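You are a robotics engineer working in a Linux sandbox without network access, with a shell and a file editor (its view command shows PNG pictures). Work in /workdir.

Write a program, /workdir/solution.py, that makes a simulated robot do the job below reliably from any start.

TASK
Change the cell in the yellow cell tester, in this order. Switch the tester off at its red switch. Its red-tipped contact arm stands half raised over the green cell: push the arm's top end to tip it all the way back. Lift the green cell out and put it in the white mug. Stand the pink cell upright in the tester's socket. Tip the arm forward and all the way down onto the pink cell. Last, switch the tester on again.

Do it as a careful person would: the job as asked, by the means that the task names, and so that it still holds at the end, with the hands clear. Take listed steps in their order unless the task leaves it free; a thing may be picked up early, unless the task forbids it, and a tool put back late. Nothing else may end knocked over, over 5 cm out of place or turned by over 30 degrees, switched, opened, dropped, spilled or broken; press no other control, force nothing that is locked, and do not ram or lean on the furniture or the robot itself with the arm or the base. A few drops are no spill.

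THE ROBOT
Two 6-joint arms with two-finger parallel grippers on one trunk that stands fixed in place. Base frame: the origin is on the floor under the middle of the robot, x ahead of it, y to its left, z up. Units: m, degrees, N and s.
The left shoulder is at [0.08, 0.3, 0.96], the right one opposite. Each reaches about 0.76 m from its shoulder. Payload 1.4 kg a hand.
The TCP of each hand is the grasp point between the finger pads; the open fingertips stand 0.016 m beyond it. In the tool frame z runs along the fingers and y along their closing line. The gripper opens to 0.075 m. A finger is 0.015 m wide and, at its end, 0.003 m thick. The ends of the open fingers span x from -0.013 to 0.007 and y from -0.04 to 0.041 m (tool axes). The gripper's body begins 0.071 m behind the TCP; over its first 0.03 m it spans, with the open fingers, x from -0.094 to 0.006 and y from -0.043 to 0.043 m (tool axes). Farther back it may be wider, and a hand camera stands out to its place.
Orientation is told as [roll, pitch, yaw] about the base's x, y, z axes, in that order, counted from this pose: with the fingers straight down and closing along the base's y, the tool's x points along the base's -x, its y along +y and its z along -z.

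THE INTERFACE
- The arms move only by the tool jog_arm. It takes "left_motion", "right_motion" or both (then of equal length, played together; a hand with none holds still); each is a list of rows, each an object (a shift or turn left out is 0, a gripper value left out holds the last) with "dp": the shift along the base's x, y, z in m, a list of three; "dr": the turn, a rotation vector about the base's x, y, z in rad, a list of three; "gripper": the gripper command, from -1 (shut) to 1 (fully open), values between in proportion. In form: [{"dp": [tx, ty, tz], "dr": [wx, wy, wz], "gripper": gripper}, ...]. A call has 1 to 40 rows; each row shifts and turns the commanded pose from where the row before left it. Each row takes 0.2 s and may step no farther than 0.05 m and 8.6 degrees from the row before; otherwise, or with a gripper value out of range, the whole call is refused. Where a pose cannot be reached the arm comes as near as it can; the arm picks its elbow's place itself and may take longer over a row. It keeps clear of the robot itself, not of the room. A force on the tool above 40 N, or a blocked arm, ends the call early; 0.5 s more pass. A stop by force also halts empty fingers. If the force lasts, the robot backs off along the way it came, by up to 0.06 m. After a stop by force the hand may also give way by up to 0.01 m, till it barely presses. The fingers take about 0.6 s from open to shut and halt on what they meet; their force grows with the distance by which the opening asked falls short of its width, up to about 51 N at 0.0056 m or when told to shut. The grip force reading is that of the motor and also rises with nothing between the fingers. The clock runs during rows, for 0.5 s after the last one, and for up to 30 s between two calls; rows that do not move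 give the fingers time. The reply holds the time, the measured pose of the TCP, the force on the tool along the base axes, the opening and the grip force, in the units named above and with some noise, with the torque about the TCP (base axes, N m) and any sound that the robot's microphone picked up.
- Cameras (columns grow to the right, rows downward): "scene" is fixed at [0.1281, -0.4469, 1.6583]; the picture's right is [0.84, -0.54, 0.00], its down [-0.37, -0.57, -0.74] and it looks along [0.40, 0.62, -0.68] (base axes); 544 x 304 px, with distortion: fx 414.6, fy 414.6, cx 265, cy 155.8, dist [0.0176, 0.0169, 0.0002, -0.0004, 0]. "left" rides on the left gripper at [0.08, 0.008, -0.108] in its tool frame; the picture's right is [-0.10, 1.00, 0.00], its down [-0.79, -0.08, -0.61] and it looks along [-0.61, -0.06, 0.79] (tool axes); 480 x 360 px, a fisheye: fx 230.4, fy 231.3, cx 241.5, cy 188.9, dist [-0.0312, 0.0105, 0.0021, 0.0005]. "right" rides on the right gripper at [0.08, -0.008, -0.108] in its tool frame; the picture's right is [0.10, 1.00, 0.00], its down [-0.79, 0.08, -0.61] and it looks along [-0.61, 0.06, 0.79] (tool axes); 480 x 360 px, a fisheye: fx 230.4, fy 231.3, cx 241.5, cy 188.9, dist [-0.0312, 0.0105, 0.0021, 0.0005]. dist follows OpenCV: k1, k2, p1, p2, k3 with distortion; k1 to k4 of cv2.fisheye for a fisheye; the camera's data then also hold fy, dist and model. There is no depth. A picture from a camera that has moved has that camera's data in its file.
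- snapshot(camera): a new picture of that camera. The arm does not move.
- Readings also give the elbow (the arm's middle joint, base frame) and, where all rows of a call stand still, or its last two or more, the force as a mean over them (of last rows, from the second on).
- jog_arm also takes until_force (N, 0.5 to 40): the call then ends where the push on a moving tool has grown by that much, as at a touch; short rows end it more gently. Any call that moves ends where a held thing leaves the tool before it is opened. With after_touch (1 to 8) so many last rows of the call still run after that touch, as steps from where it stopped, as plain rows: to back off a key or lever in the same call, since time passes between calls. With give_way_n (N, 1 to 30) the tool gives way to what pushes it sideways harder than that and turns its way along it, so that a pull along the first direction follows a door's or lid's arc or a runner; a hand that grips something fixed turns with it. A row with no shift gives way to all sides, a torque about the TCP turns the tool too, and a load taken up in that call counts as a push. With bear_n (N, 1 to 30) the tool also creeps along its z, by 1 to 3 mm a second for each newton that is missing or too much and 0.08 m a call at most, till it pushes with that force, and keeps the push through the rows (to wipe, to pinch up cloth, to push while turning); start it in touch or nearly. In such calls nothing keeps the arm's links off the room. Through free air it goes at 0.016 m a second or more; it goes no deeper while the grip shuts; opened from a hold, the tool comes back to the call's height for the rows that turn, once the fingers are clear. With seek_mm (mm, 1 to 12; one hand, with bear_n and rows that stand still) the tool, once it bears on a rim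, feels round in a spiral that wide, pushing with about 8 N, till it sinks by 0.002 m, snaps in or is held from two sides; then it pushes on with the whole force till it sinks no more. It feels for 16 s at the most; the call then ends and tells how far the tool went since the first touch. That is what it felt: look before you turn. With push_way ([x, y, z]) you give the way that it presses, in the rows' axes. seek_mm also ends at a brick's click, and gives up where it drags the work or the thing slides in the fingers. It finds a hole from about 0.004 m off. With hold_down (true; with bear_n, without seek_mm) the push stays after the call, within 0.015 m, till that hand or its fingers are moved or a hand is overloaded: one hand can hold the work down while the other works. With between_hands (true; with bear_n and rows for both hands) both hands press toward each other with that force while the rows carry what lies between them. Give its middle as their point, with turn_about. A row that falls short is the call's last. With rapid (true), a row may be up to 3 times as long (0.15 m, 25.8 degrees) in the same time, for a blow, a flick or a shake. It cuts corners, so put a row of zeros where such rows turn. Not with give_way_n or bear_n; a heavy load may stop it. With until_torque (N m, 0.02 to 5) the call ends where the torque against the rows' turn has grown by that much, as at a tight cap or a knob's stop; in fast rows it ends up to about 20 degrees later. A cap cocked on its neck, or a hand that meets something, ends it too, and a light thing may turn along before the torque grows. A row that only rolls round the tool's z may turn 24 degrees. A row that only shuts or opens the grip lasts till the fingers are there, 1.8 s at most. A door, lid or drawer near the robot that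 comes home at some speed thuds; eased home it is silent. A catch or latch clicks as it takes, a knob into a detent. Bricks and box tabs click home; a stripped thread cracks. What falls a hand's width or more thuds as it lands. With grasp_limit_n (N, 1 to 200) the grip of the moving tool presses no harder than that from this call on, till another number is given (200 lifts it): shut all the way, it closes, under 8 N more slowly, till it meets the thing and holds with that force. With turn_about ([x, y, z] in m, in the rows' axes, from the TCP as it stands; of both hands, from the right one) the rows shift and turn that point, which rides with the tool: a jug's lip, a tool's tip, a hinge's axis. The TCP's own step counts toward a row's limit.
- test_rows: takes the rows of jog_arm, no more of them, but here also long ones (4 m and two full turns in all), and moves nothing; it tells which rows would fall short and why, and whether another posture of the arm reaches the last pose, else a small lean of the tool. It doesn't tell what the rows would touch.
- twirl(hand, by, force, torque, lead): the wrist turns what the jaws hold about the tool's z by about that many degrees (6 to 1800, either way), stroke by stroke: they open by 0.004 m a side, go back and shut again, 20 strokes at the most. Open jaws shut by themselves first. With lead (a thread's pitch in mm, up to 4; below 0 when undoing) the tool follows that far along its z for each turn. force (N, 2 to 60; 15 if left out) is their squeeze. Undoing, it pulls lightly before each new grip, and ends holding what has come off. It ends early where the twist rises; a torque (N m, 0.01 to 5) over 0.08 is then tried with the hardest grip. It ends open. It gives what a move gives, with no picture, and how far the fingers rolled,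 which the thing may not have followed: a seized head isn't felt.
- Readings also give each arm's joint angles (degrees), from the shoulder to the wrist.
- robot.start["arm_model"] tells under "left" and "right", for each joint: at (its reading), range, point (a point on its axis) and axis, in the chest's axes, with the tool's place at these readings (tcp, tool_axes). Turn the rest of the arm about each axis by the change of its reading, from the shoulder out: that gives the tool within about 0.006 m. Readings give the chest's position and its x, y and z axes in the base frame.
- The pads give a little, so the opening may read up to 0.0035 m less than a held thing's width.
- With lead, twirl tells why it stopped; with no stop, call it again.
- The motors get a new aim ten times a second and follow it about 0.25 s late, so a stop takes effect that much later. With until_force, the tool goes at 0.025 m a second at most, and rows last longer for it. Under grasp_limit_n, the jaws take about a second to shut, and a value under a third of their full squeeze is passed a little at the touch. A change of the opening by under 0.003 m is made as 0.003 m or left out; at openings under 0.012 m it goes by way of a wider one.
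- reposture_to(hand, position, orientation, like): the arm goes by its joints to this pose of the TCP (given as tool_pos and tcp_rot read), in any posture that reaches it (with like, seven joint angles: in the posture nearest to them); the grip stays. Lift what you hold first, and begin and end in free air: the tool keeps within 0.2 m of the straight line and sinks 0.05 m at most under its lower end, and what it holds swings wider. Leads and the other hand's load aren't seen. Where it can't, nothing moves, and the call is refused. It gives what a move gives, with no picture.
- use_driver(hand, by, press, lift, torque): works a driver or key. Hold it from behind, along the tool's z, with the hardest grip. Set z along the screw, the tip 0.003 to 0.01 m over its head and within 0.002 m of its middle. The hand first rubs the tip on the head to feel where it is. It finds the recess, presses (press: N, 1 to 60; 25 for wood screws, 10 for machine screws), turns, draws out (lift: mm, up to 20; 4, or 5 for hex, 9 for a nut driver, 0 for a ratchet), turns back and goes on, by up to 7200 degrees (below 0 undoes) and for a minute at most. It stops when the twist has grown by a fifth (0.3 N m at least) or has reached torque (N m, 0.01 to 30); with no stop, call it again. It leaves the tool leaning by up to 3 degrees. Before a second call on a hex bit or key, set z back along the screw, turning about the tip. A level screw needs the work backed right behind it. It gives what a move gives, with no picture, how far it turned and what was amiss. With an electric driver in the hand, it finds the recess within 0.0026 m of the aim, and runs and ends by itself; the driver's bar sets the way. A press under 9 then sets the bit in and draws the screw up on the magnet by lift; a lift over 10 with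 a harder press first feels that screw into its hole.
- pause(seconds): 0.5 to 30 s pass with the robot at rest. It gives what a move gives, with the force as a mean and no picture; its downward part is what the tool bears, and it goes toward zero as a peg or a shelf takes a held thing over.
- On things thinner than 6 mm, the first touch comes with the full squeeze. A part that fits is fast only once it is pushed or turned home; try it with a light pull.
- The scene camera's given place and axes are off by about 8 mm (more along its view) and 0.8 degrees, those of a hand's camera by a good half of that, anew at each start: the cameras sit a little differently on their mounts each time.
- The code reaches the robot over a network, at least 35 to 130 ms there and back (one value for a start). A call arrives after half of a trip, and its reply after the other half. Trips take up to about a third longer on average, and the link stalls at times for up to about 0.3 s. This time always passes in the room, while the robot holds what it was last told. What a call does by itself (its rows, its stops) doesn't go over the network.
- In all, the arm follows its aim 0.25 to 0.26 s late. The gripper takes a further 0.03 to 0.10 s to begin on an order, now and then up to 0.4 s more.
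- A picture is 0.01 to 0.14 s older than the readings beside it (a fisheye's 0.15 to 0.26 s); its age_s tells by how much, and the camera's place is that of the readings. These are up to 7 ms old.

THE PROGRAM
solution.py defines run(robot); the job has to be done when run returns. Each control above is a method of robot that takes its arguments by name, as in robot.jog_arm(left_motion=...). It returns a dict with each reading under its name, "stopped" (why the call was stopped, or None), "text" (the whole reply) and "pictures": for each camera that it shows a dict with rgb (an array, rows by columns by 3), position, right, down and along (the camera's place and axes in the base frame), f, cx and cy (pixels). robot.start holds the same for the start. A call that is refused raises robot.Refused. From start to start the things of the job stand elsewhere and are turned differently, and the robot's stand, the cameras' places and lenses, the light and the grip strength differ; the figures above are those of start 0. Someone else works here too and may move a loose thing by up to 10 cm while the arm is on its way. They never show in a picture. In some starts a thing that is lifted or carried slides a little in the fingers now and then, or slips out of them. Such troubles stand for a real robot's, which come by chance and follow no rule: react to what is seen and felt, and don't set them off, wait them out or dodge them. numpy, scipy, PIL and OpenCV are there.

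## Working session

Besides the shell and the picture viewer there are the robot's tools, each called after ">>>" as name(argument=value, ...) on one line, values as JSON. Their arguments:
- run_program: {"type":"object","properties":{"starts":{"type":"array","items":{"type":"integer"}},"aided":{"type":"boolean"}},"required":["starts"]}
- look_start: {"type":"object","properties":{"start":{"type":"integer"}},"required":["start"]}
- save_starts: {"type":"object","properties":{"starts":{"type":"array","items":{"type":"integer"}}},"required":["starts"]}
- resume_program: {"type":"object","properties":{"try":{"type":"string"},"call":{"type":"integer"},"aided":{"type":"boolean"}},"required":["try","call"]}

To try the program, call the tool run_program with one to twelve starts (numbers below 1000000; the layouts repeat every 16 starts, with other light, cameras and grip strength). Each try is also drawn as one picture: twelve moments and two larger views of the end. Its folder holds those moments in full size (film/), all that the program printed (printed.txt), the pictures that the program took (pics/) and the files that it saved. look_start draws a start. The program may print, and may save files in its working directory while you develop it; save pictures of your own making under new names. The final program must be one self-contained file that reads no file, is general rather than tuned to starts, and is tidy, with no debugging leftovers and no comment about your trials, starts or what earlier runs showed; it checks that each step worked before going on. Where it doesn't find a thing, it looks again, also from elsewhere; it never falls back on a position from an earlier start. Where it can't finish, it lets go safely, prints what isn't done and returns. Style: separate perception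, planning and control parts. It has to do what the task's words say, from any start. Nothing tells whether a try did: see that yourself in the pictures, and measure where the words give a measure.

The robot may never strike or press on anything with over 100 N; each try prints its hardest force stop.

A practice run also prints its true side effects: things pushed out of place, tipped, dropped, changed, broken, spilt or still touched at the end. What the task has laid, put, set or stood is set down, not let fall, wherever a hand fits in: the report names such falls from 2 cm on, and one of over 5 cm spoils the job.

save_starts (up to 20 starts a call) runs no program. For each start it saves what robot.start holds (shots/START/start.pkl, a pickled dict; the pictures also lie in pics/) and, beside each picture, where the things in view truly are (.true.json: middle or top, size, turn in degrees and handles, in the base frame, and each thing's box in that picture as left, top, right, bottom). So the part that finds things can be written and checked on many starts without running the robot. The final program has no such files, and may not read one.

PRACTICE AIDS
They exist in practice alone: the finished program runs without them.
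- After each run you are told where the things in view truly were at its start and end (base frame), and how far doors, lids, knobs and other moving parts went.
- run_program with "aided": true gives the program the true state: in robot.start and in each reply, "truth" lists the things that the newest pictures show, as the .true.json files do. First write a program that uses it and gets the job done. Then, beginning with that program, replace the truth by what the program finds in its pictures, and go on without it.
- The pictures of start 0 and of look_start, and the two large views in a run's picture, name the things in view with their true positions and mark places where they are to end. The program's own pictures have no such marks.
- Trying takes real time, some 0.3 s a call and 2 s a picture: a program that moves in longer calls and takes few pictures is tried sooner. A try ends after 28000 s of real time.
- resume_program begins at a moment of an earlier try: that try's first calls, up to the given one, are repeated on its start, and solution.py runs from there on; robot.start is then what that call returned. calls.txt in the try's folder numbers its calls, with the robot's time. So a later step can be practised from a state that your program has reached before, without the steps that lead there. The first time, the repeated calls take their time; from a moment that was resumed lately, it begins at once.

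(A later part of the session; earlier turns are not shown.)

```bash
cd /workdir && cat src/e_rig.py src/f_task.py
```

```text
# ---------------------------------------------------------------------- eyes and arms together

RAISING = [((0.39, 0.3, 0.98), 0, 5), ((0.42, 0.3, 1.06), 0, 30)]  # left hand, base frame
LOOKOUTS = [((0.44, 0.25, 1.08), -20, 38), ((0.37, 0.3, 1.07), 10, 26), ((0.38, 0.14, 1.07), -10, 26),
            ((0.52, 0.3, 1.12), -30, 48)]


class Rig:
    """Both arms, and what their cameras have found on the bench."""

    def __init__(self, robot):
        self.robot = robot
        self.arms = [Arm(robot, "left"), Arm(robot, "right")]
        self.bench = Bench(things={"green": SEATED})
        self.lookouts = {}  # for each arm the joints of some high places; the first is its home
        self.stowed = set()  # the things that lie in the mug

    def other(self, arm):
        return self.arms[arm is self.arms[0]]

    def holder(self, colour):
        return next((arm for arm in self.arms if arm.holds == colour), None)

    def held(self):
        return [Part(carry(arm.tool @ arm.load, CELL)) for arm in self.arms if arm.holds]

    def snapshot(self, arm):
        return View(self.robot.snapshot(camera=arm.side)["pictures"][arm.side])

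    def view(self, arm):
        """A new view as from where the arm is believed to be, with the hands masked."""
        view = self.snapshot(arm)
        view.pose = arm.tool @ arm.mount
        return view.behind([part for a in self.arms for part in hand_parts(a.tool, a.opening)])

    def look(self, arm, at_tester=False):
        """Take a view. Where it shows the tester, the arm's calibration is corrected by it."""
        view = self.view(arm)
        camera = view.pose[:2, 3]
        in_front = [Part(carry(foot, SOLIDS[name])) for name, foot in self.bench.things.items()
                    if np.linalg.norm(foot[:2, 3] - camera) < np.linalg.norm(camera) - 0.03]
        fit = track_tester(view.behind(self.held() + in_front), arm.tool, self.bench)
        if fit:
            arm.linkage.calibrate(arm.joints, fit.values)
            view.pose = arm.tool @ arm.mount
        elif at_tester:
            raise Setback("the tester is not seen where it was")
        return view

    def from_lookouts(self, arm, search):
        """Try a search from one lookout after another till it finds something, and go home again."""
        found = search()
        for joints in self.lookouts[arm][1:]:
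            if not found:
                arm.follow([joints], FAST)
                found = search()
        if not self.is_home(arm):
            arm.follow(self.lookouts[arm][:1], FAST)
        return found

    def set_up(self):
        """Raise the hands, and find where their cameras truly sit."""
        for arm, mirror in zip(self.arms, (1, -1)):
            views = [View(self.robot.start["pictures"][arm.side])]
            told = inverse(arm.tool) @ views[0].pose

            def mounted():
                views.append(self.snapshot(arm))
                arm.mount, sure = fit_mount(views, told)
                return sure

            path = [arm.joints_for(frame(np.multiply(place, (1, mirror, 1)), aim(mirror * heading, pitch)))
                    for place, heading, pitch in RAISING + LOOKOUTS]
            self.lookouts[arm] = path[len(RAISING):]
            arm.follow(path[:len(RAISING) + 1], FAST)
            if not self.from_lookouts(arm, mounted):
                raise Setback(f"the {arm.side} camera does not see its fingers")

    def find_tester(self, arm):
        """Look round for the tester; gives the joints, the true tool pose and the view that shows it."""
        def search():
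            view = self.view(arm)
            fit = search_tester(view.behind(self.held()), arm.tool, self.bench)
            return fit and (arm.joints, fit.values, view)

        found = self.from_lookouts(arm, search)
        if not found:
            raise Setback(f"the {arm.side} camera does not find the tester")
        return found

    def survey(self):
        """From the hands' homes, find the tester and then the things that stand round it."""
        joints, tools, views = zip(*[self.find_tester(arm) for arm in self.arms])
        readings = [arm.linkage.reading(j) for arm, j in zip(self.arms, joints)]
        read, true = ((a - b)[:3, 3] * [1, 1, 0] for a, b in (readings, tools))
        for arm, j, tool, view in zip(self.arms, joints, tools, views):
            arm.linkage.base = frame(rotation=turn_onto(read, true))
            arm.linkage.calibrate(j, tool)
            view.pose = tool @ arm.mount
        self.measure("contact", views)
        missing = {name for name in SOLIDS if name not in self.stowed and not self.holder(name)}

        def all_found(views):
            for name in sorted(missing):
                foot = find_thing([view.behind(self.held()) for view in views], name)
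                if foot is not None:
                    self.bench.things[name] = foot
                    missing.remove(name)
            return missing <= {"blue"}

        for arm in self.arms[::-1] if "mug" in missing else self.arms:
            if not all_found(views):
                self.from_lookouts(arm, lambda: all_found([self.look(arm)]))

    def place_of(self, name):
        if name not in self.bench.things:
            raise Setback(f"the {called(name)} is not found")
        return self.bench.things[name]

    def arm_for(self, name):
        return min(self.arms, key=lambda arm: abs(arm.linkage.heading_to(self.place_of(name)[:3, 3])))

    def refind(self, name, view):
        """See from close by that a thing is still at its place, and note that more exactly."""
        foot = self.bench.things.pop(name)
        if not is_seated(foot):
            fit = find_upright(view.behind(self.held()), name, foot)
            foot = fit and fit.values
        elif socket_holds(view, name) is False:
            foot = None
        if foot is None:
            raise Setback(f"the {called(name)} is not where it was")
        self.bench.things[name] = foot

    def measure(self, name, views):
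        """The angle of the tester's lever or contact arm, or None if the views do not show it."""
        part, low, high = HINGES[name]
        angle = find_angle(views, part, np.arange(low - 2, high + 3, 2.0))
        if angle is not None:
            setattr(self.bench, name, float(np.clip(angle, low, high)))
        return angle

    def obstacles(self, arm=None, but=()):
        """What is in a hand's way; with no arm given, the other hand is left out."""
        hands = [] if arm is None else [carry(self.other(arm).tool, self.other(arm).cloud())]
        return Obstacles(self.bench, hands, but)

    def travel(self, arm, goal, speed=FAST):
        arm.follow(plan_route(arm.linkage, arm.joints, arm.joints_for(goal), arm.cloud(),
                              self.obstacles(arm)), speed)

    def park(self, arm):
        if not self.is_home(arm):
            self.travel(arm, arm.linkage.tool(self.lookouts[arm][0]))

    def is_home(self, arm):
        return np.abs(arm.joints - self.lookouts[arm][0]).max() < 0.06

    def regroup(self):
        """Take both hands out of the work and look at the bench afresh."""
        for arm in self.arms:
            if not self.is_home(arm):
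                if arm.holds is None and 0.004 < arm.opening < 0.03:
                    arm.grip(arm.opening + 0.006)
                arm.rise()
                self.park(arm)
        self.survey()

    def align(self, arm, goal_in, tolerance, point=np.zeros(3)):
        """Look and correct in turns, till a view shows the hand at the goal that it gives."""
        for _ in range(4):
            goal = goal_in(self.look(arm))
            gap = pose_gap(goal @ frame(point), arm.tool @ frame(point))
            if np.abs(gap / tolerance).max() < 1:
                break
            arm.settle(goal, 0.7 * tolerance, point)
        return goal

    def look_from(self, arm, options):
        """Go to the best of some (cost, tool pose) pairs, and look."""
        obstacles, cloud = self.obstacles(arm), arm.cloud()
        self.travel(arm, best_of(options, lambda tool: rate(arm.linkage, [tool], cloud, obstacles, 0.03)))
        return self.look(arm)

    def watch(self, arm, target, reach=0.26):
        """Look at a part of the tester from the arm's own side."""
        return self.look_from(arm, [
            (cost + extra * 4, lookout(target, rotation, arm.mount, reach + extra)) for extra in (0, 0.04, 0.08)
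            for cost, rotation in stances(1.5 * arm.linkage.heading_to(target), 45)])

    def look_down(self, arm, target, reach):
        """Look at a target as steeply as can be, which is with the camera turned to the side."""
        return self.look_from(arm, [
            (cost, lookout(target, rotation, arm.mount, reach, 0.75 * -np.sign(rotation[2, 1])))
            for roll in (90, -90) for cost, rotation in stances(arm.linkage.heading_to(target), 38, 20, roll=roll)])

    def choose(self, target, pitch, opening, poses_for, but=(), straight=0.0, swing=30, arms=None, roll=0):
        """The arm and the tool axes that suit a move best; the other arm is sent home.

        straight tells how far the heading should be the tester's own rather than the arm's."""
        obstacles = self.obstacles(but=but)
        clouds = {arm: arm.cloud(opening) for arm in self.arms}
        options = [(cost, (arm, rotation)) for arm in arms or self.arms for cost, rotation in
                   stances(arm.linkage.heading_to(target) * (1 - straight), pitch, swing,
                           abs(arm.linkage.heading_to(target)) / 150, roll)]
        arm, rotation = best_of(options, lambda option: rate(
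            option[0].linkage, poses_for(*option), clouds[option[0]], obstacles))
        self.park(self.other(arm))
        return arm, rotation

# ------------------------------------------------------------------------------------ the job

STANDOFF, RETREAT = 0.07, 0.045
GRASP_OPENING, GRASP_DEPTH = 0.046, {"green": 0.009, "pink": 0.013}
TRIES = 5


def push(rig, name, end, radius, pitch, force, roll=0):
    """Push the lever or the contact arm to an angle with the shut fingertips; gives the arm."""
    part = HINGES[name][0]

    def plan(rotation):
        return stroke(part, getattr(rig.bench, name), end, radius, rotation, straight=name == "lever")

    def poses_for(_, rotation):
        poses = plan(rotation)[0]
        return [withdrawn(poses[0], STANDOFF), poses[0], poses[-1]]

    arm, rotation = rig.choose(part.pivot, pitch, 0, poses_for, [name], straight=0.5, swing=10, roll=roll)
    arm.grip(0)
    rig.travel(arm, poses_for(arm, rotation)[0])
    view = rig.look(arm, at_tester=True)
    if name == "contact":
        rig.measure(name, [view])
    (ready, *poses), way = plan(rotation)
    arm.slide([ready])
    rig.align(arm, lambda _: ready, within(2.5, 2.5, 4))
    arm.slide(poses, CREEP, free=False)
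    arm.press(shifted(poses[-1], way * MM), way, force)
    setattr(rig.bench, name, end)
    off = shifted(arm.tool, -0.006 * way)
    arm.slide([off, withdrawn(off, RETREAT)])
    return arm


def views_of(rig, arm, target):
    """Ever more views of a part of the tester, starting with the hands where they are."""
    other = rig.other(arm)
    views = [rig.look(arm), rig.look(other)]
    yield views
    rig.park(arm)
    views = [rig.watch(other, target)]
    yield views
    rig.park(other)
    yield views + [rig.watch(arm, target)]


def check_contact(rig, arm, low, high):
    for views in views_of(rig, arm, CONTACT.pivot):
        angle = rig.measure("contact", views)
        if angle is not None and low <= angle <= high:
            return
    raise Setback("the contact arm has not gone far enough")


def set_switch(rig, on):
    rig.bench.lever = LEVER_OFF if on else LEVER_ON
    if on:
        arm = push(rig, "lever", LEVER_ON, 0.018, 55, 8, roll=-90)
    else:
        arm = push(rig, "lever", LEVER_OFF, 0.018, 45, 8)
    for views in views_of(rig, arm, LEVER.pivot):
        rig.measure("lever", views)
        if {display_is_lit(view) for view in views} - {None} == {on}:
            return
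    raise Setback("the display does not show the switch's new state")


def tip_contact_back(rig):
    check_contact(rig, push(rig, "contact", CONTACT_BACK, 0.056, 75, 3), CONTACT_BACK - 3, 180)


def grasp_pose(rig, colour, rotation):
    return frame(carry(rig.place_of(colour), (CELL_LENGTH - GRASP_DEPTH[colour]) * Z), rotation)


def check_hold(arm):
    if not 1.4 * CELL_RADIUS < arm.opening < 2.3 * CELL_RADIUS:
        arm.holds = arm.load = None
        raise Setback("the cell is not in the hand")


def take_cell(rig, arm, colour, rotation, lift):
    """Grasp a standing cell by its top and lift it."""
    def grasp_in(view):
        rig.refind(colour, view)
        return grasp_pose(rig, colour, rotation)

    arm.grip(GRASP_OPENING)
    rig.travel(arm, withdrawn(grasp_pose(rig, colour, rotation), STANDOFF))
    arm.slide([grasp_in(rig.look(arm, at_tester=is_seated(rig.place_of(colour))))])
    rig.align(arm, grasp_in, within(1.5, 2, 2))
    arm.grip(0)
    check_hold(arm)
    arm.holds, arm.load = colour, inverse(arm.tool) @ rig.bench.things.pop(colour)
    lifted = shifted(arm.tool, lift * Z)
    arm.slide([lifted], CREEP)
    arm.settle(lifted, within(8, 5, 5))
    check_hold(arm)


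def measure_load(arm, views):
    """See how the cell sits in the hand."""
    check_hold(arm)
    load = fit_held(views, arm.holds, arm.tool, arm.load)
    if load is None:
        raise Setback(f"the {arm.holds} cell is not seen in the hand")
    arm.load = load


def release(arm, opening):
    arm.grip(opening)
    arm.holds = arm.load = None


def lift_green(rig):
    def poses_for(_, rotation):
        grasp = grasp_pose(rig, "green", rotation)
        return [withdrawn(grasp, STANDOFF), grasp, shifted(grasp, 0.045 * Z)]

    arm = rig.arm_for("mug")
    _, rotation = rig.choose(rig.place_of("green")[:3, 3], 50, GRASP_OPENING, poses_for, ["green"],
                             arms=[arm])
    take_cell(rig, arm, "green", rotation, 0.045)
    return arm


def put_in_mug(rig, arm):
    measure_load(arm, [rig.look(arm)])
    opening = 2 * CELL_RADIUS + 0.0035
    cloud, mug = arm.cloud(opening), rig.place_of("mug")

    def lowest(rotation):
        return lowest_in_mug(rig.place_of("mug"), rotation, arm.cloud(opening))

    def above(rotation, gap):
        rotation = rotation @ turn(-Y * np.radians(10))
        cell = carry(arm.load, CELL) @ rotation.T
        return frame((rig.place_of("mug")[:3, 3] - cell.mean(0)) * [1, 1, 0]
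                     + Z * (MUG_HEIGHT + gap - cell[:, 2].min()), rotation)

    def above_in(view):
        measure_load(arm, [view])
        rig.refind("mug", view)
        return above(rotation, 0.012)

    obstacles = rig.obstacles(arm, but=["mug"])
    options = [(cost + 80 * carry(lowest_in_mug(mug, r, cloud) @ arm.load, CELL)[:, 2].min(), r)
               for cost, r in stances(arm.linkage.heading_to(mug[:3, 3]), 40, 20)]
    rotation = best_of(options, lambda r: rate(arm.linkage, [lowest(r), above(r, 0.025)], cloud,
                                               obstacles, 0.006))
    rig.travel(arm, shifted(above(rotation, 0.025), -0.03 * X))
    arm.slide([above_in(rig.look(arm))])
    rig.align(arm, above_in, within(3, 6, 3))
    goal = lowest(rotation)
    arm.slide([shifted(goal, 0.015 * Z)])
    arm.settle(shifted(goal, 0.015 * Z), within(1.2, 5, 2))
    arm.slide([goal], CREEP, free=False)
    arm.press(goal, -Z, 2)
    check_hold(arm)
    release(arm, opening)
    arm.slide([shifted(arm.tool, 0.02 * Z), shifted(frame(goal[:3, 3], rotation @ turn(-Y * 0.17)), 0.06 * Z)])


def move_green(rig):
    if rig.holder("green") or "green" in rig.bench.things:
        put_in_mug(rig, rig.holder("green") or lift_green(rig))
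    arm, mug = rig.arm_for("mug"), rig.place_of("mug")
    rig.park(rig.other(arm))
    if not mug_holds(rig.look_down(arm, carry(mug, 0.03 * Z), 0.21), mug, "greenish"):
        raise Setback("the green cell is not seen in the mug")
    rig.stowed.add("green")


def over_socket(load, rotation, height):
    """The tool pose, about as rotation, that holds a cell upright with its foot at a height."""
    rotation = turn_onto(rotation @ load[:3, 2], Z) @ rotation
    return frame(height * Z - rotation @ load[:3, 3], rotation)


def lift_pink(rig):
    def poses_for(arm, rotation):
        grasp = grasp_pose(rig, "pink", rotation)
        seated = frame(Z * (SOCKET_FLOOR + CELL_LENGTH - GRASP_DEPTH["pink"]),
                       headed(rotation, arm.linkage.heading_to(np.zeros(3))))
        return [withdrawn(grasp, STANDOFF), grasp, seated, shifted(seated, 0.05 * Z)]

    spot = rig.place_of("pink")[:3, 3]
    arm, rotation = rig.choose(spot, 55, GRASP_OPENING, poses_for, ["pink", "collar"], swing=60)
    take_cell(rig, arm, "pink", rotation, 0.03)
    return arm


def foot_height(arm):
    return (arm.tool @ arm.load)[2, 3]


def enter_socket(rig, arm, rotation):
    """Centre the held cell over the socket under both cameras, and lower it; tells if it went in."""
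    def hover_in(view):
        measure_load(arm, [view, rig.look(rig.other(arm))])
        return over_socket(arm.load, rotation, SOCKET_TOP + 0.005)

    arm.slide([shifted(hover_in(rig.look(arm, at_tester=True)), 0.004 * Z)], CREEP)
    rig.align(arm, hover_in, within(0.8, 2.5, 2), arm.load[:3, 3])
    arm.slide([over_socket(arm.load, rotation, SOCKET_FLOOR)], CREEP, free=False)
    if foot_height(arm) < SOCKET_TOP - 0.007:
        return True
    arm.slide([over_socket(arm.load, rotation, SOCKET_TOP + 0.015)], CREEP, free=False)
    return False


def seat_pink(rig, arm):
    measure_load(arm, [rig.look(arm)])
    rotation = headed(arm.tool[:3, :3], arm.linkage.heading_to(np.zeros(3)))
    rig.travel(arm, over_socket(arm.load, rotation, SOCKET_TOP + 0.025))
    rig.watch(rig.other(arm), SOCKET_TOP * Z, 0.28)
    if not any(enter_socket(rig, arm, rotation) for _ in range(3)):
        raise Setback("the pink cell does not go into the socket")
    arm.press(over_socket(arm.load, rotation, SOCKET_FLOOR - 0.001), -Z, 3)
    rig.look(arm)
    check_hold(arm)
    if foot_height(arm) > SOCKET_FLOOR + 0.008:
        raise Setback("the pink cell does not reach the socket's floor")
    release(arm, GRASP_OPENING)
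    rig.bench.things["pink"] = SEATED
    arm.slide([withdrawn(arm.tool, RETREAT)])
    rig.refind("pink", rig.look(arm))


def move_pink(rig):
    if rig.holder("pink") or not is_seated(rig.place_of("pink")):
        seat_pink(rig, rig.holder("pink") or lift_pink(rig))


def draw_contact_forward(rig):
    """Pinch the contact arm lightly near its end and lead it forward along its arc."""
    def arc(rotation):
        return [frame(CONTACT.point(angle, 0.056) - 0.005 * rotation[:, 2], rotation)
                for angle in np.linspace(rig.bench.contact, 42, 8)]

    def poses_for(_, rotation):
        poses = arc(rotation)
        return [withdrawn(poses[0], STANDOFF), poses[0], poses[-1]]

    arm, rotation = rig.choose(CONTACT.pivot, 70, 0.036, poses_for, ["contact"], straight=1, swing=0)
    poses = arc(rotation)
    arm.grip(0.036)
    rig.travel(arm, withdrawn(poses[0], STANDOFF))
    rig.look(arm, at_tester=True)
    arm.slide(poses[:1])
    rig.align(arm, lambda _: poses[0], within(2, 3, 3))
    arm.grip(0, force=5)
    arm.slide(poses[1:], CREEP, free=False)
    arm.slide([arm.tool], free=False)
    arm.grip(0.036)
    reach = carry(arm.tool, 0.005 * Z) - CONTACT.pivot
    rig.bench.contact = np.degrees(np.arctan2(reach[2], -reach[0]))
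    arm.slide([withdrawn(arm.tool, RETREAT)])
    check_contact(rig, arm, -90, 65)


def lower_contact(rig):
    if rig.bench.contact > 65:
        draw_contact_forward(rig)
    check_contact(rig, push(rig, "contact", CONTACT_DOWN, 0.05, 65, 4), -90, CONTACT_DOWN + 2.5)


STEPS = [("switch the tester off", lambda rig: set_switch(rig, False)),
         ("tip the contact arm back", tip_contact_back),
         ("put the green cell in the mug", move_green),
         ("stand the pink cell in the socket", move_pink),
         ("lower the contact arm onto the pink cell", lower_contact),
         ("switch the tester on", lambda rig: set_switch(rig, True))]


def attempt(rig, step):
    """Do a step; after a setback, take the hands away, look afresh and try again."""
    for tried in range(TRIES):
        try:
            if tried:
                rig.regroup()
            return step(rig)
        except Setback:
            if tried == TRIES - 1:
                raise


def run(robot):
    rig, to_do = Rig(robot), list(STEPS)
    try:
        rig.set_up()
        rig.survey()
        while to_do:
            attempt(rig, to_do[0][1])
            to_do.pop(0)
        for arm in rig.arms:
            rig.park(arm)
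    except (Setback, robot.Refused) as reason:
        print(f"Stopped, as {reason}. Not done: " + "; ".join(name for name, _ in to_do))
```

```bash
cd /workdir && cat dev/build.py dev/wrap.py dev/exp1.py dev/ed.py dev/summ.py dev/tr.sh dev/pv.py dev/off.py; ls; ls dev
```

```text
import sys,glob
src=''.join(open(f).read() for f in sorted(glob.glob('/workdir/src/*.py')))
open('/workdir/main.py','w').write(src)
if len(sys.argv)>1 and sys.argv[1]=='final': open('/workdir/solution.py','w').write(src)
else: open('/workdir/solution.py','w').write(src+open('/workdir/dev/wrap.py').read())


# ===== development recorder =====
import pickle as _pk, time as _tm, traceback as _tb
np.set_printoptions(precision=1, suppress=True, linewidth=200)
_LOG = []; _F = None; _N = [0]; _T = [None]; _RIG = [None]
def _say(*a):
    print(f"[{_N[0]}]", *a, file=_F, flush=True)
def _truth():
    t = _T[0]
    if not t: return ""
    o = []
    for th in t:
        n = th["name"]
        if n.startswith("cell tester") and "now" in th: o.append(f"{n.split()[-1]}={th['now']}")
        elif n in ("lithium cell", "blank mug"): o.append(n.split()[-1][0] + ",".join(f"{1e3*c:.0f}" for c in th["centre"]) + (f"/{th['tilt']}" if th.get("tilt") else ""))
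    return " ".join(o)
class _Robot:
    def __init__(s, r): s._r = r; s.start = r.start; s.Refused = r.Refused; _T[0] = r.start.get("truth")
    def __getattr__(s, n):
        f = getattr(s._r, n)
        def g(**k):
            _N[0] += 1; t0 = _tm.time(); r = f(**k); r["real"] = _tm.time() - t0; _LOG.append((_N[0], n, k, r))
            if "truth" in r and n == "snapshot": _T[0] = r["truth"]
            if r.get("stopped"): _say("STOPPED", r["stopped"])
            for key in r:
                if "sound" in key or "heard" in key or "micro" in key: _say("SOUND", key, r[key])
            return r
        return g
def _ps(T):
    z = T[:3, 2]
    return f"{T[:3,3]*1e3} h{np.degrees(np.arctan2(z[1], z[0])):.0f} p{np.degrees(np.arccos(-z[2])):.0f}"
def _hook(owner, name, after):
    f = owner[name] if isinstance(owner, dict) else getattr(owner, name)
    def g(*a, **k):
        n0 = _N[0]; r = f(*a, **k)
        try: after(r, n0, *a, **k)
        except Exception: _say("hook", name, _tb.format_exc()[-300:])
        return r
    if isinstance(owner, dict): owner[name] = g
    else: setattr(owner, name, g)
def _gap(goal, arm, point=np.zeros(3)):
    g = pose_gap(goal @ frame(point), arm.tool @ frame(point)); return f"gap {g[:3]*1e3} {np.degrees(np.linalg.norm(g[3:])):.1f} F{arm.force}"
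_G = globals(); _FIT = [None]; _VIEWS = []
_hook(_G, "track_tester", lambda r, n0, v, tool, *a, **k: _FIT.__setitem__(0, (r or Fit(tool, 0, 0), tool)))
def _looked(r, n0, rig, arm, **k):
    f, tool = _FIT[0]; g = pose_gap(f.values, tool); _RIG[0] = rig
    _say("look", arm.side[0], f.agreeing, f"{f.share:.2f}", g[:3] * 1e3, f"{np.degrees(np.linalg.norm(g[3:])):.1f}", "|", _truth())
    _keep(r, n0, rig, arm)
def _keep(r, n0, rig, arm):
    if _VIEWS and _VIEWS[-1]["n"] == _N[0]: _VIEWS.pop()
    _VIEWS.append(dict(n=_N[0], side=arm.side, tool=arm.tool, mount=arm.mount, opening=arm.opening, load=arm.load, holds=arm.holds, bench=copy.deepcopy(vars(rig.bench)), hidden=r.hidden.copy(), base=arm.linkage.base.copy(), reading=arm.linkage.reading(arm.joints)))
_hook(Rig, "look", _looked); _hook(Rig, "view", _keep)
def _surveyed(r, n0, rig):
    _say("survey", {k: str(v[:3, 3] * 1e3) for k, v in rig.bench.things.items()}, "|", _truth())
_hook(Rig, "survey", _surveyed)
_hook(_G, "fit_mount", lambda r, n0, v, told: _say("mount", r[1], (inverse(told) @ r[0])[:3, 3] * 1e3))
_hook(_G, "search_tester", lambda r, n0, v, tool, *a: _say("search", r and (r.agreeing, round(r.share, 2), str((tool[:3, 3] - r.values[:3, 3]) * 1e3))))
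_hook(Rig, "travel", lambda r, n0, rig, arm, goal, *a, **k: _say("travel", arm.side[0], _ps(goal), _gap(goal, arm)))
_hook(Arm, "slide", lambda r, n0, arm, poses, *a, **k: _say("slide", arm.side[0], _ps(poses[-1]), _gap(poses[-1], arm)))
_hook(Arm, "settle", lambda r, n0, arm, goal, tol, point=np.zeros(3): _say("settle", _N[0] - n0, _gap(goal, arm, point)))
_hook(Arm, "press", lambda r, n0, arm, goal, way, *a, **k: _say("press", _N[0] - n0, _gap(goal, arm), f"along {pose_gap(goal, arm.tool)[:3] @ way * 1e3:.1f}"))
_hook(Arm, "grip", lambda r, n0, arm, o, *a, **k: _say("grip", arm.side[0], o, arm.opening))
_hook(Rig, "measure", lambda r, n0, rig, name, *a: _say("measure", name, r and round(r, 1)))
_hook(_G, "find_upright", lambda r, n0, v, c, *a, **k: _say("find", c, r and f"{r.values[:3,3]*1e3} {r.agreeing} {r.share:.2f}"))
_hook(_G, "fit_held", lambda r, n0, v, c, tool, load, *a, **k: _say("cell", c, None if r is None else f"{(tool@r)[:3,3]*1e3} tilt {np.degrees((tool@r)[:2,2])} moved {(tool@r-tool@load)[:3,3]*1e3}"))
def _inmug(r, n0, v, mug, c):
    inside = v.cover(Part(carry(mug, drum(MUG_RADIUS - MUG_WALL, [MUG_HEIGHT]))), np.zeros_like(v.hidden), 0) > v.hidden
    _say("inmug", r, inside.sum(), round(v.likeness(c)[inside].mean(), 3))
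_hook(_G, "mug_holds", _inmug)
_hook(_G, "enter_socket", lambda r, n0, *a: r or _say("SETBACK on the rim"))
_hook(_G, "display_is_lit", lambda r, n0, v: _say("lit", r))
_hook(Setback, "__init__", lambda r, n0, s, *a: _say("SETBACK", *a))
def _named(name, step):
    def g(rig): _say("=====", name); return step(rig)
    return name, g
STEPS[:] = [_named(*s) for s in STEPS]
_run = run
def run(robot):
    global _F
    _F = open("trace.txt", "w"); t = _tm.time()
    try: _run(_Robot(robot))
    except Exception: _say(_tb.format_exc()); print(_tb.format_exc()[-500:])
    _say("end", _tm.strftime("%H:%M:%S"), round(_tm.time() - t), "s real", round(_tm.process_time()), "cpu")
    _pk.dump((robot.start, _LOG, _VIEWS), open("log.pkl", "wb"))

def _drop_test(rig):
    rng = np.random.default_rng(int(rig.robot.start["pictures"]["left"]["rgb"].sum()))
    colour = "pink"
    if colour == "pink":
        arm = lift_pink(rig)
        rotation = headed(arm.tool[:3, :3], arm.linkage.heading_to(np.zeros(3)))
        goal = over_socket(arm.load, rotation, SOCKET_TOP + 0.025); rig.bench.things.pop("green"); rig.bench.contact = 100
    else:
        tip_contact_back(rig); arm = lift_green(rig)
        goal = shifted(arm.tool, (-0.045, -0.129, 0.03))
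    path = np.array([arm.joints] + plan_route(arm.linkage, arm.joints, arm.joints_for(goal), arm.cloud(), rig.obstacles(arm)))
    f = rng.uniform(0.05, 0.6) * (len(path) - 1); i = int(f)
    _say("DROP", colour, round(f / (len(path) - 1), 2))
    send = arm.send; jog = arm.jog
    def spoiled(rows, **o):
        rows = [dict(r) for r in rows]; k = int(f / (len(path) - 1) * len(rows)); rows[k]["gripper"] = -0.3; jog(rows[:k + 2] + [STILL] * 2, **o); arm.aim, arm.command = arm.motors, arm.linkage.reading(arm.motors)
    arm.jog = spoiled; arm.follow(list(path[1:]), FAST); arm.jog = jog
    arm.holds = arm.load = None; arm.grip(0.04); rig.bench.contact = 45; rig.bench.things["green"] = SEATED; arm.rise()
    for a in rig.arms: rig.park(a)
    rig.robot.pause(seconds=5)
    for a in rig.arms:
        for j in rig.lookouts[a] + rig.lookouts[a][:1]:
            a.follow([j], FAST); rig.look(a)
    rig.robot.snapshot(camera="scene")
STEPS[:] = [("drop test", _drop_test)]
TRIES = 1
def sub(name,*pairs):
    p=__import__('glob').glob(f'/workdir/src/{name}*.py')[0]; s=open(p).read()
    for a,b in zip(pairs[::2],pairs[1::2]):
        assert s.count(a)==1,(s.count(a),a)
        s=s.replace(a,b)
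    open(p,'w').write(s)
def cut(name,start,end,new):
    p=__import__('glob').glob(f'/workdir/src/{name}*.py')[0]; s=open(p).read()
    assert s.count(start)==1,(s.count(start),start)
    i=s.index(start); j=len(s) if end is None else s.index(end,i+1)
    open(p,'w').write(s[:i]+new+s[j:])
import sys,glob,re
for d in sorted(sum([glob.glob(f'/workdir/runs/{a}*') for a in sys.argv[1:]],[])):
    try: L=open(d+'/trace.txt').read().splitlines()
    except Exception: print(d,'no trace'); continue
    looks=[l for l in L if ' look ' in l]; sh=[float(l.split()[4]) for l in looks]
    print('##',d.split('/')[-1],L[-1],'looks',len(looks),'minshare',min(sh,default=0),'|',looks[-1].split('|')[1] if looks else '')
    for l in L:
        if re.search('SETBACK|STOPPED|Error|thud|hook|Not done',l): print('   ',l[:200])
#!/bin/bash
# run from to [width] [exclude]
awk -v a=$2 -v b=$3 '{n=substr($1,2)+0} n>=a&&n<=b' /workdir/runs/${1/_/_start}/trace.txt | grep -v "${5:-zzzz}" | sed 's/switch=/s/; s/arm=/a/; s/  */ /g; s/\[ /[/g; s/ \]/]/g' | cut -c1-${4:-140}; echo
import sys,glob,cv2,os
sys.path.insert(0,'/workdir/dev'); from mont import mont
if os.path.exists('/workdir/my/m.png'): os.remove('/workdir/my/m.png')
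ims=[]
for a in sys.argv[3:]:
    if ':' in a or '_' in a:
        run='/workdir/runs/'+a.replace('_','_start')
        calls=[int(l.split()[0]) for l in open(run+'/calls.txt') if 'snapshot' in l]
        files=dict(zip(calls,[f for f in sorted(glob.glob(run+'/pics/*.png')) if '/000_' not in f])); tag=a; continue
    f=files[int(a)]; im=cv2.imread(f)
    if 'scene' not in f: im=im[::-1,::-1].copy()
    cv2.putText(im,tag+' '+a+f[f.rfind('_'):-4],(5,15),0,.5,(0,255,255),1); ims.append(im)
mont(ims,int(sys.argv[1]),'/workdir/my/m.png',float(sys.argv[2]))
import pickle,sys,glob,time
sys.path.insert(0,'/workdir/dev'); from mont import mont
exec(open('/workdir/main.py').read())
np.set_printoptions(precision=1,suppress=True,linewidth=170)
_C={}
def load(run):
    if run not in _C:
        st,L,V=pickle.load(open('/workdir/runs/'+run.replace('_','_start')+'/log.pkl','rb'))
        R={n:r for n,_,_,r in L}
        for v in V: v['pic']=R[v['n']]['pictures'][v['side']]; v['truth']=R[v['n']].get('truth'); v['run']=run
        _C[run]=(st,L,{v['n']:v for v in V})
    return _C[run]
def mk(run,n,tool=None):
    r=load(run)[2][n]; v=View(r['pic']); v.hidden=r['hidden'].copy(); tool=r['tool'] if tool is None else tool
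    v.pose=tool@r['mount']; B=r['bench']; b=Bench(B['lever'],B['contact'],B.get('things',B.get('cells'))); return v,b,r
def draw(v,r,parts,reach=2,S=2,label=''):
    im=cv2.resize(r['pic']['rgb'][:,:,::-1],None,fx=S,fy=S,interpolation=cv2.INTER_CUBIC)
    e=Edges(v,parts,reach); px=e._pixels(parts); m=e.misfit(parts)
    for p,w,d in zip(px,e.weight,m):
        cv2.circle(im,tuple(np.round((p+.5)*S-.5).astype(int)),2,(255,128,0) if w==0 else (0,255,0) if abs(d)<1 else (0,0,255),-1)
    im=im[::-1,::-1].copy(); cv2.putText(im,f"{r['run']} {r['n']} {label}",(5,25),0,.8,(0,255,255),2); return im
def show(ims,cols,scale): mont(ims,cols,'/workdir/my/m.png',scale)
dev
main.py
my
pics
runs
shots
solution.py
src
start0
__pycache__
ba0.py
base.py
build.py
cam.py
dry.py
ed.py
eng.py
exp1.py
fmodel.py
kin.py
mont.py
off.py
pv.py
solution_009_final.py
src_009
src_011
summ.py
t1.py
t10.py
t11.py
t12.py
t13.py
t14.py
t15.py
t16.py
t17.py
t18.py
t19.py
t2.py
t20.py
t21.py
t22.py
t23.py
t24.py
t25.py
t26.py
t27.py
t28.py
t29.py
t3.py
t30.py
t4.py
t5.py
t6.py
t7.py
t8.py
t9.py
tmodel.py
tr.sh
trouble.py
wrap.py
```

```bash
cd /workdir && cat dev/t29.py; echo ------; cat dev/trouble.py; echo ------; cat dev/t30.py; echo -----; ls runs | tr '\n' ' '; nproc
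```

```text
exec(open('/workdir/dev/off.py').read())
st,L,V=load('011_20012'); mount=V[10]['mount'] if 10 in V else list(V.values())[0]['mount']
K={s:Linkage(st,s) for s in('left','right')}
for s in K: K[s].base=frame((-.63,.03,-.86))
bench=Bench(23,100,{'mug':frame((-.015,-.129,0)),'blue':frame((-.08,.19,0))})
ob=Obstacles(bench,[]); cloud=hand_cloud(.034,mount)
def ok(s,T,floor=-.001):
    return min(ob.room(T,cloud)-floor,ob.room(shifted(T,.03*Z),cloud)-.003)>0 and K[s].slack(T)>2 and K[s].slack(shifted(T,.03*Z))>2
def row(pos,z,p,roll):
    return ''.join({(0,0):'.',(1,0):'L',(0,1):'R',(1,1):'B'}[tuple(int(ok(s,frame((*pos,z),aim(h,p,roll)))) for s in K)] for h in range(-180,180,10))
print(' '*22+''.join('|' if h%90==0 else ' ' for h in range(-180,180,10)))
for pos in [(-.125,-.28),(-.125,-.18),(-.125,-.08),(-.135,.03),(-.125,.11),(-.125,.28),(-.125,.36),(-.06,.28),(-.06,-.28),(-.03,.12),(.01,.18)]:
    print(f'{str(pos):16} lie0 ',row(pos,.019,20,0),row(pos,.019,40,0),'l180',row(pos,.019,30,180),'up180',row(pos,.056,50,180))
------
import sys,glob,pickle,numpy as np
from scipy.spatial.transform import Rotation
np.set_printoptions(precision=1,suppress=True,linewidth=200)
for d in sorted(sum([glob.glob(f'/workdir/runs/{a}*') for a in sys.argv[1:]],[])):
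    try: st,L,V=pickle.load(open(d+'/log.pkl','rb'))
    except Exception: continue
    prev={};out=[];rel={}
    for n,name,k,r in L:
        if name=='snapshot' or 'truth' not in r: continue
        cells=[t for t in r['truth'] if t['name']=='lithium cell']
        cur={t['name']:(np.array(t['centre']),t.get('yaw',0)) for t in r['truth'] if t['name'] in('blank mug','cell tester')}
        for key,(c,y) in cur.items():
            if key in prev and (np.linalg.norm(c-prev[key][0])>.0019 or abs(y-prev[key][1])>2): out.append(f"{n}:{key[-6:]} {(c-prev[key][0])*1e3} {y-prev[key][1]:.0f}")
        prev.update(cur)
        for s in('left','right'):
            if .012<r[s+'_opening']<.019 and cells:
                p=np.array(r[s+'_tool_pos']); R=Rotation.from_euler('xyz',r[s+'_tcp_rot'],degrees=True).as_matrix()
                c=min(cells,key=lambda t:np.linalg.norm(t['centre']-p)); v=(c['centre']-p)@R
                if np.linalg.norm(v)<.06:
                    if s in rel and np.linalg.norm(v-rel[s])>.007: out.append(f"{n}:slide {s} {(v-rel[s])*1e3}")
                    rel[s]=v
            else: rel.pop(s,None)
        for key in r:
            if key=='heard' and r[key]!='click': out.append(f"{n}:{r[key]}")
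    print(d.split('/')[-1],*out)
------
exec(open('/workdir/dev/off.py').read())
import os,re
def views_at(run,ns):
    out=[]
    for n in ns:
        v,b,r=mk(run,n); x=search_tester(v,r['tool'],Bench(things={'green':SEATED}))
        if x: v.pose=x.values@r['mount']; out.append(v)
    return out
for run,ns,c in (('013_1',(32,42),'pink'),('013_2',(32,42),'pink'),('013_0',(30,40),'pink'),('012_5',(42,52),'green'),('012_1',(41,51),'green')):
    V=load(run)[2]; ns=[max(n for n in V if V[n]['side']==s) for s in('left','right')]
    vs=views_at(run,ns); t=time.time(); f=find_thing(vs,c); t=time.time()-t
    print(run,None if f is None else (carry(f,.0325*Z)*1e3,f[:3,2]),round(t,1),[[x and (x.agreeing,round(x.share,2)) for x in (find_upright(v,c),find_lying(v,c))] for v in vs])
    print('  bare',[tuple(int(x) for x in s[:2]*1e3) for s in bare_spots(vs) if s[0]<-.11])
for d in sorted(os.listdir('runs')):
    if d[:3] not in('010','011'): continue
    run=d.replace('_start','_'); V=load(run)[2]; ns=sorted(V)[:2]
    if len(V)<5: continue
    vs=views_at(run,ns); t=time.time(); f=find_thing(vs,'pink'); t=time.time()-t
    print(run,'lying!!' if is_lying(f) else '',round(t,1),[[x and (x.agreeing,round(x.share,2)) for x in (find_upright(v,'pink'),find_lying(v,'pink'))] for v in vs],'green',[x and (x.agreeing,round(x.share,2)) for v in vs for x in (find_upright(v,'green'),find_lying(v,'green')) if x],len(bare_spots(vs))); _C.clear()
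-----
002_start0 003_start0 003_start1 005_start2 005_start3 006_start0 007_start1 007_start10 007_start2 007_start7 008_start10 008_start3 009_start11 009_start12 009_start13 009_start14 009_start15 009_start16 009_start17 009_start4 009_start5 009_start6 009_start8 009_start9 010_start1000 010_start10009 010_start11010 010_start12011 010_start2001 010_start3002 010_start4003 010_start5004 010_start6005 010_start7006 010_start8007 010_start9008 011_start20012 011_start21013 011_start22014 011_start23015 011_start24016 011_start25017 011_start26018 011_start27019 011_start28020 011_start29021 011_start3002 011_start4003 012_start0 012_start1 012_start2 012_start3 012_start4 012_start5 012_start6 012_start7 013_start0 013_start1 013_start2 013_start4 013_start5 2
```

```bash
cd /workdir && time python3 dev/t29.py
```

```text
                      |        |        |        |        
(-0.125, -0.28)  lie0  .......RRRRRRRRRRRRRRRRRRRRRR....... .........RRRRRRRRRRRRRRRRRRR........ l180 .........RRRR...........RRRR........ up180 ..........RRR...........RRR.........
(-0.125, -0.18)  lie0  .........RRRRRRRRRRRRRRRRRRRRR...... ...........RRRRRRRRRRRRRRRRRR....... l180 ..........RRRR...........RRRR....... up180 ...........RRR...........RRR........
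(-0.125, -0.08)  lie0  ............RRRRRRRRRRRRRRRRRR...... ...........LBBBBBBRRRRRRRRRRR....... l180 ............RRR...........RRR....... up180 .............RR...........RRR.......
(-0.135, 0.03)   lie0  ............LLLLLLLRRRRRR........... .........LLLLLLBBBBBBBRRRRRRR....... l180 .......LLL....RR.....LL....RR....... up180 ........L......R.....L......R.......
(-0.125, 0.11)   lie0  ........LLLLLLLLLLLLLLLL............ ........LLLLLLLLLLBBBBBBRRR......... l180 .....................LLL............ up180 ................R....LLL............
(-0.125, 0.28)   lie0  .......LLLLLLLLLLLLLLLLLLLLLL....... .........LLLLLLLLLLLLLLLLLL......... l180 ........LLLLL..........LLLL......... up180 .........LLLL..........LLL..........
(-0.125, 0.36)   lie0  ........LLLLLLLLLLLLLLLLLLLLLL...... ..........LLLLLLLLLLLLLLLLLL........ l180 .........LLLLL..........LLLL........ up180 ..........LLLL..........LLL.........
(-0.06, 0.28)    lie0  ............LLLLLLLLLLLL............ ..........LLLLLLLLLLLLLLLL.......... l180 ..........LL........................ up180 ...........L........................
(-0.06, -0.28)   lie0  ............RRRRRRRRRRRRR........... ...........RRRRRRRRRRRRRRR.......... l180 ...........RR...........RR.......... up180 ...........RR...........RR..........
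(-0.03, 0.12)    lie0  .................................... ...........LLLLLLLLLL............... l180 .................................... up180 ....................................
(0.01, 0.18)     lie0  .................................... .............LLLLLLLL............... l180 .................................... up180 ....................................
real	0m17.416s
user	0m17.407s
sys	0m0.103s
```

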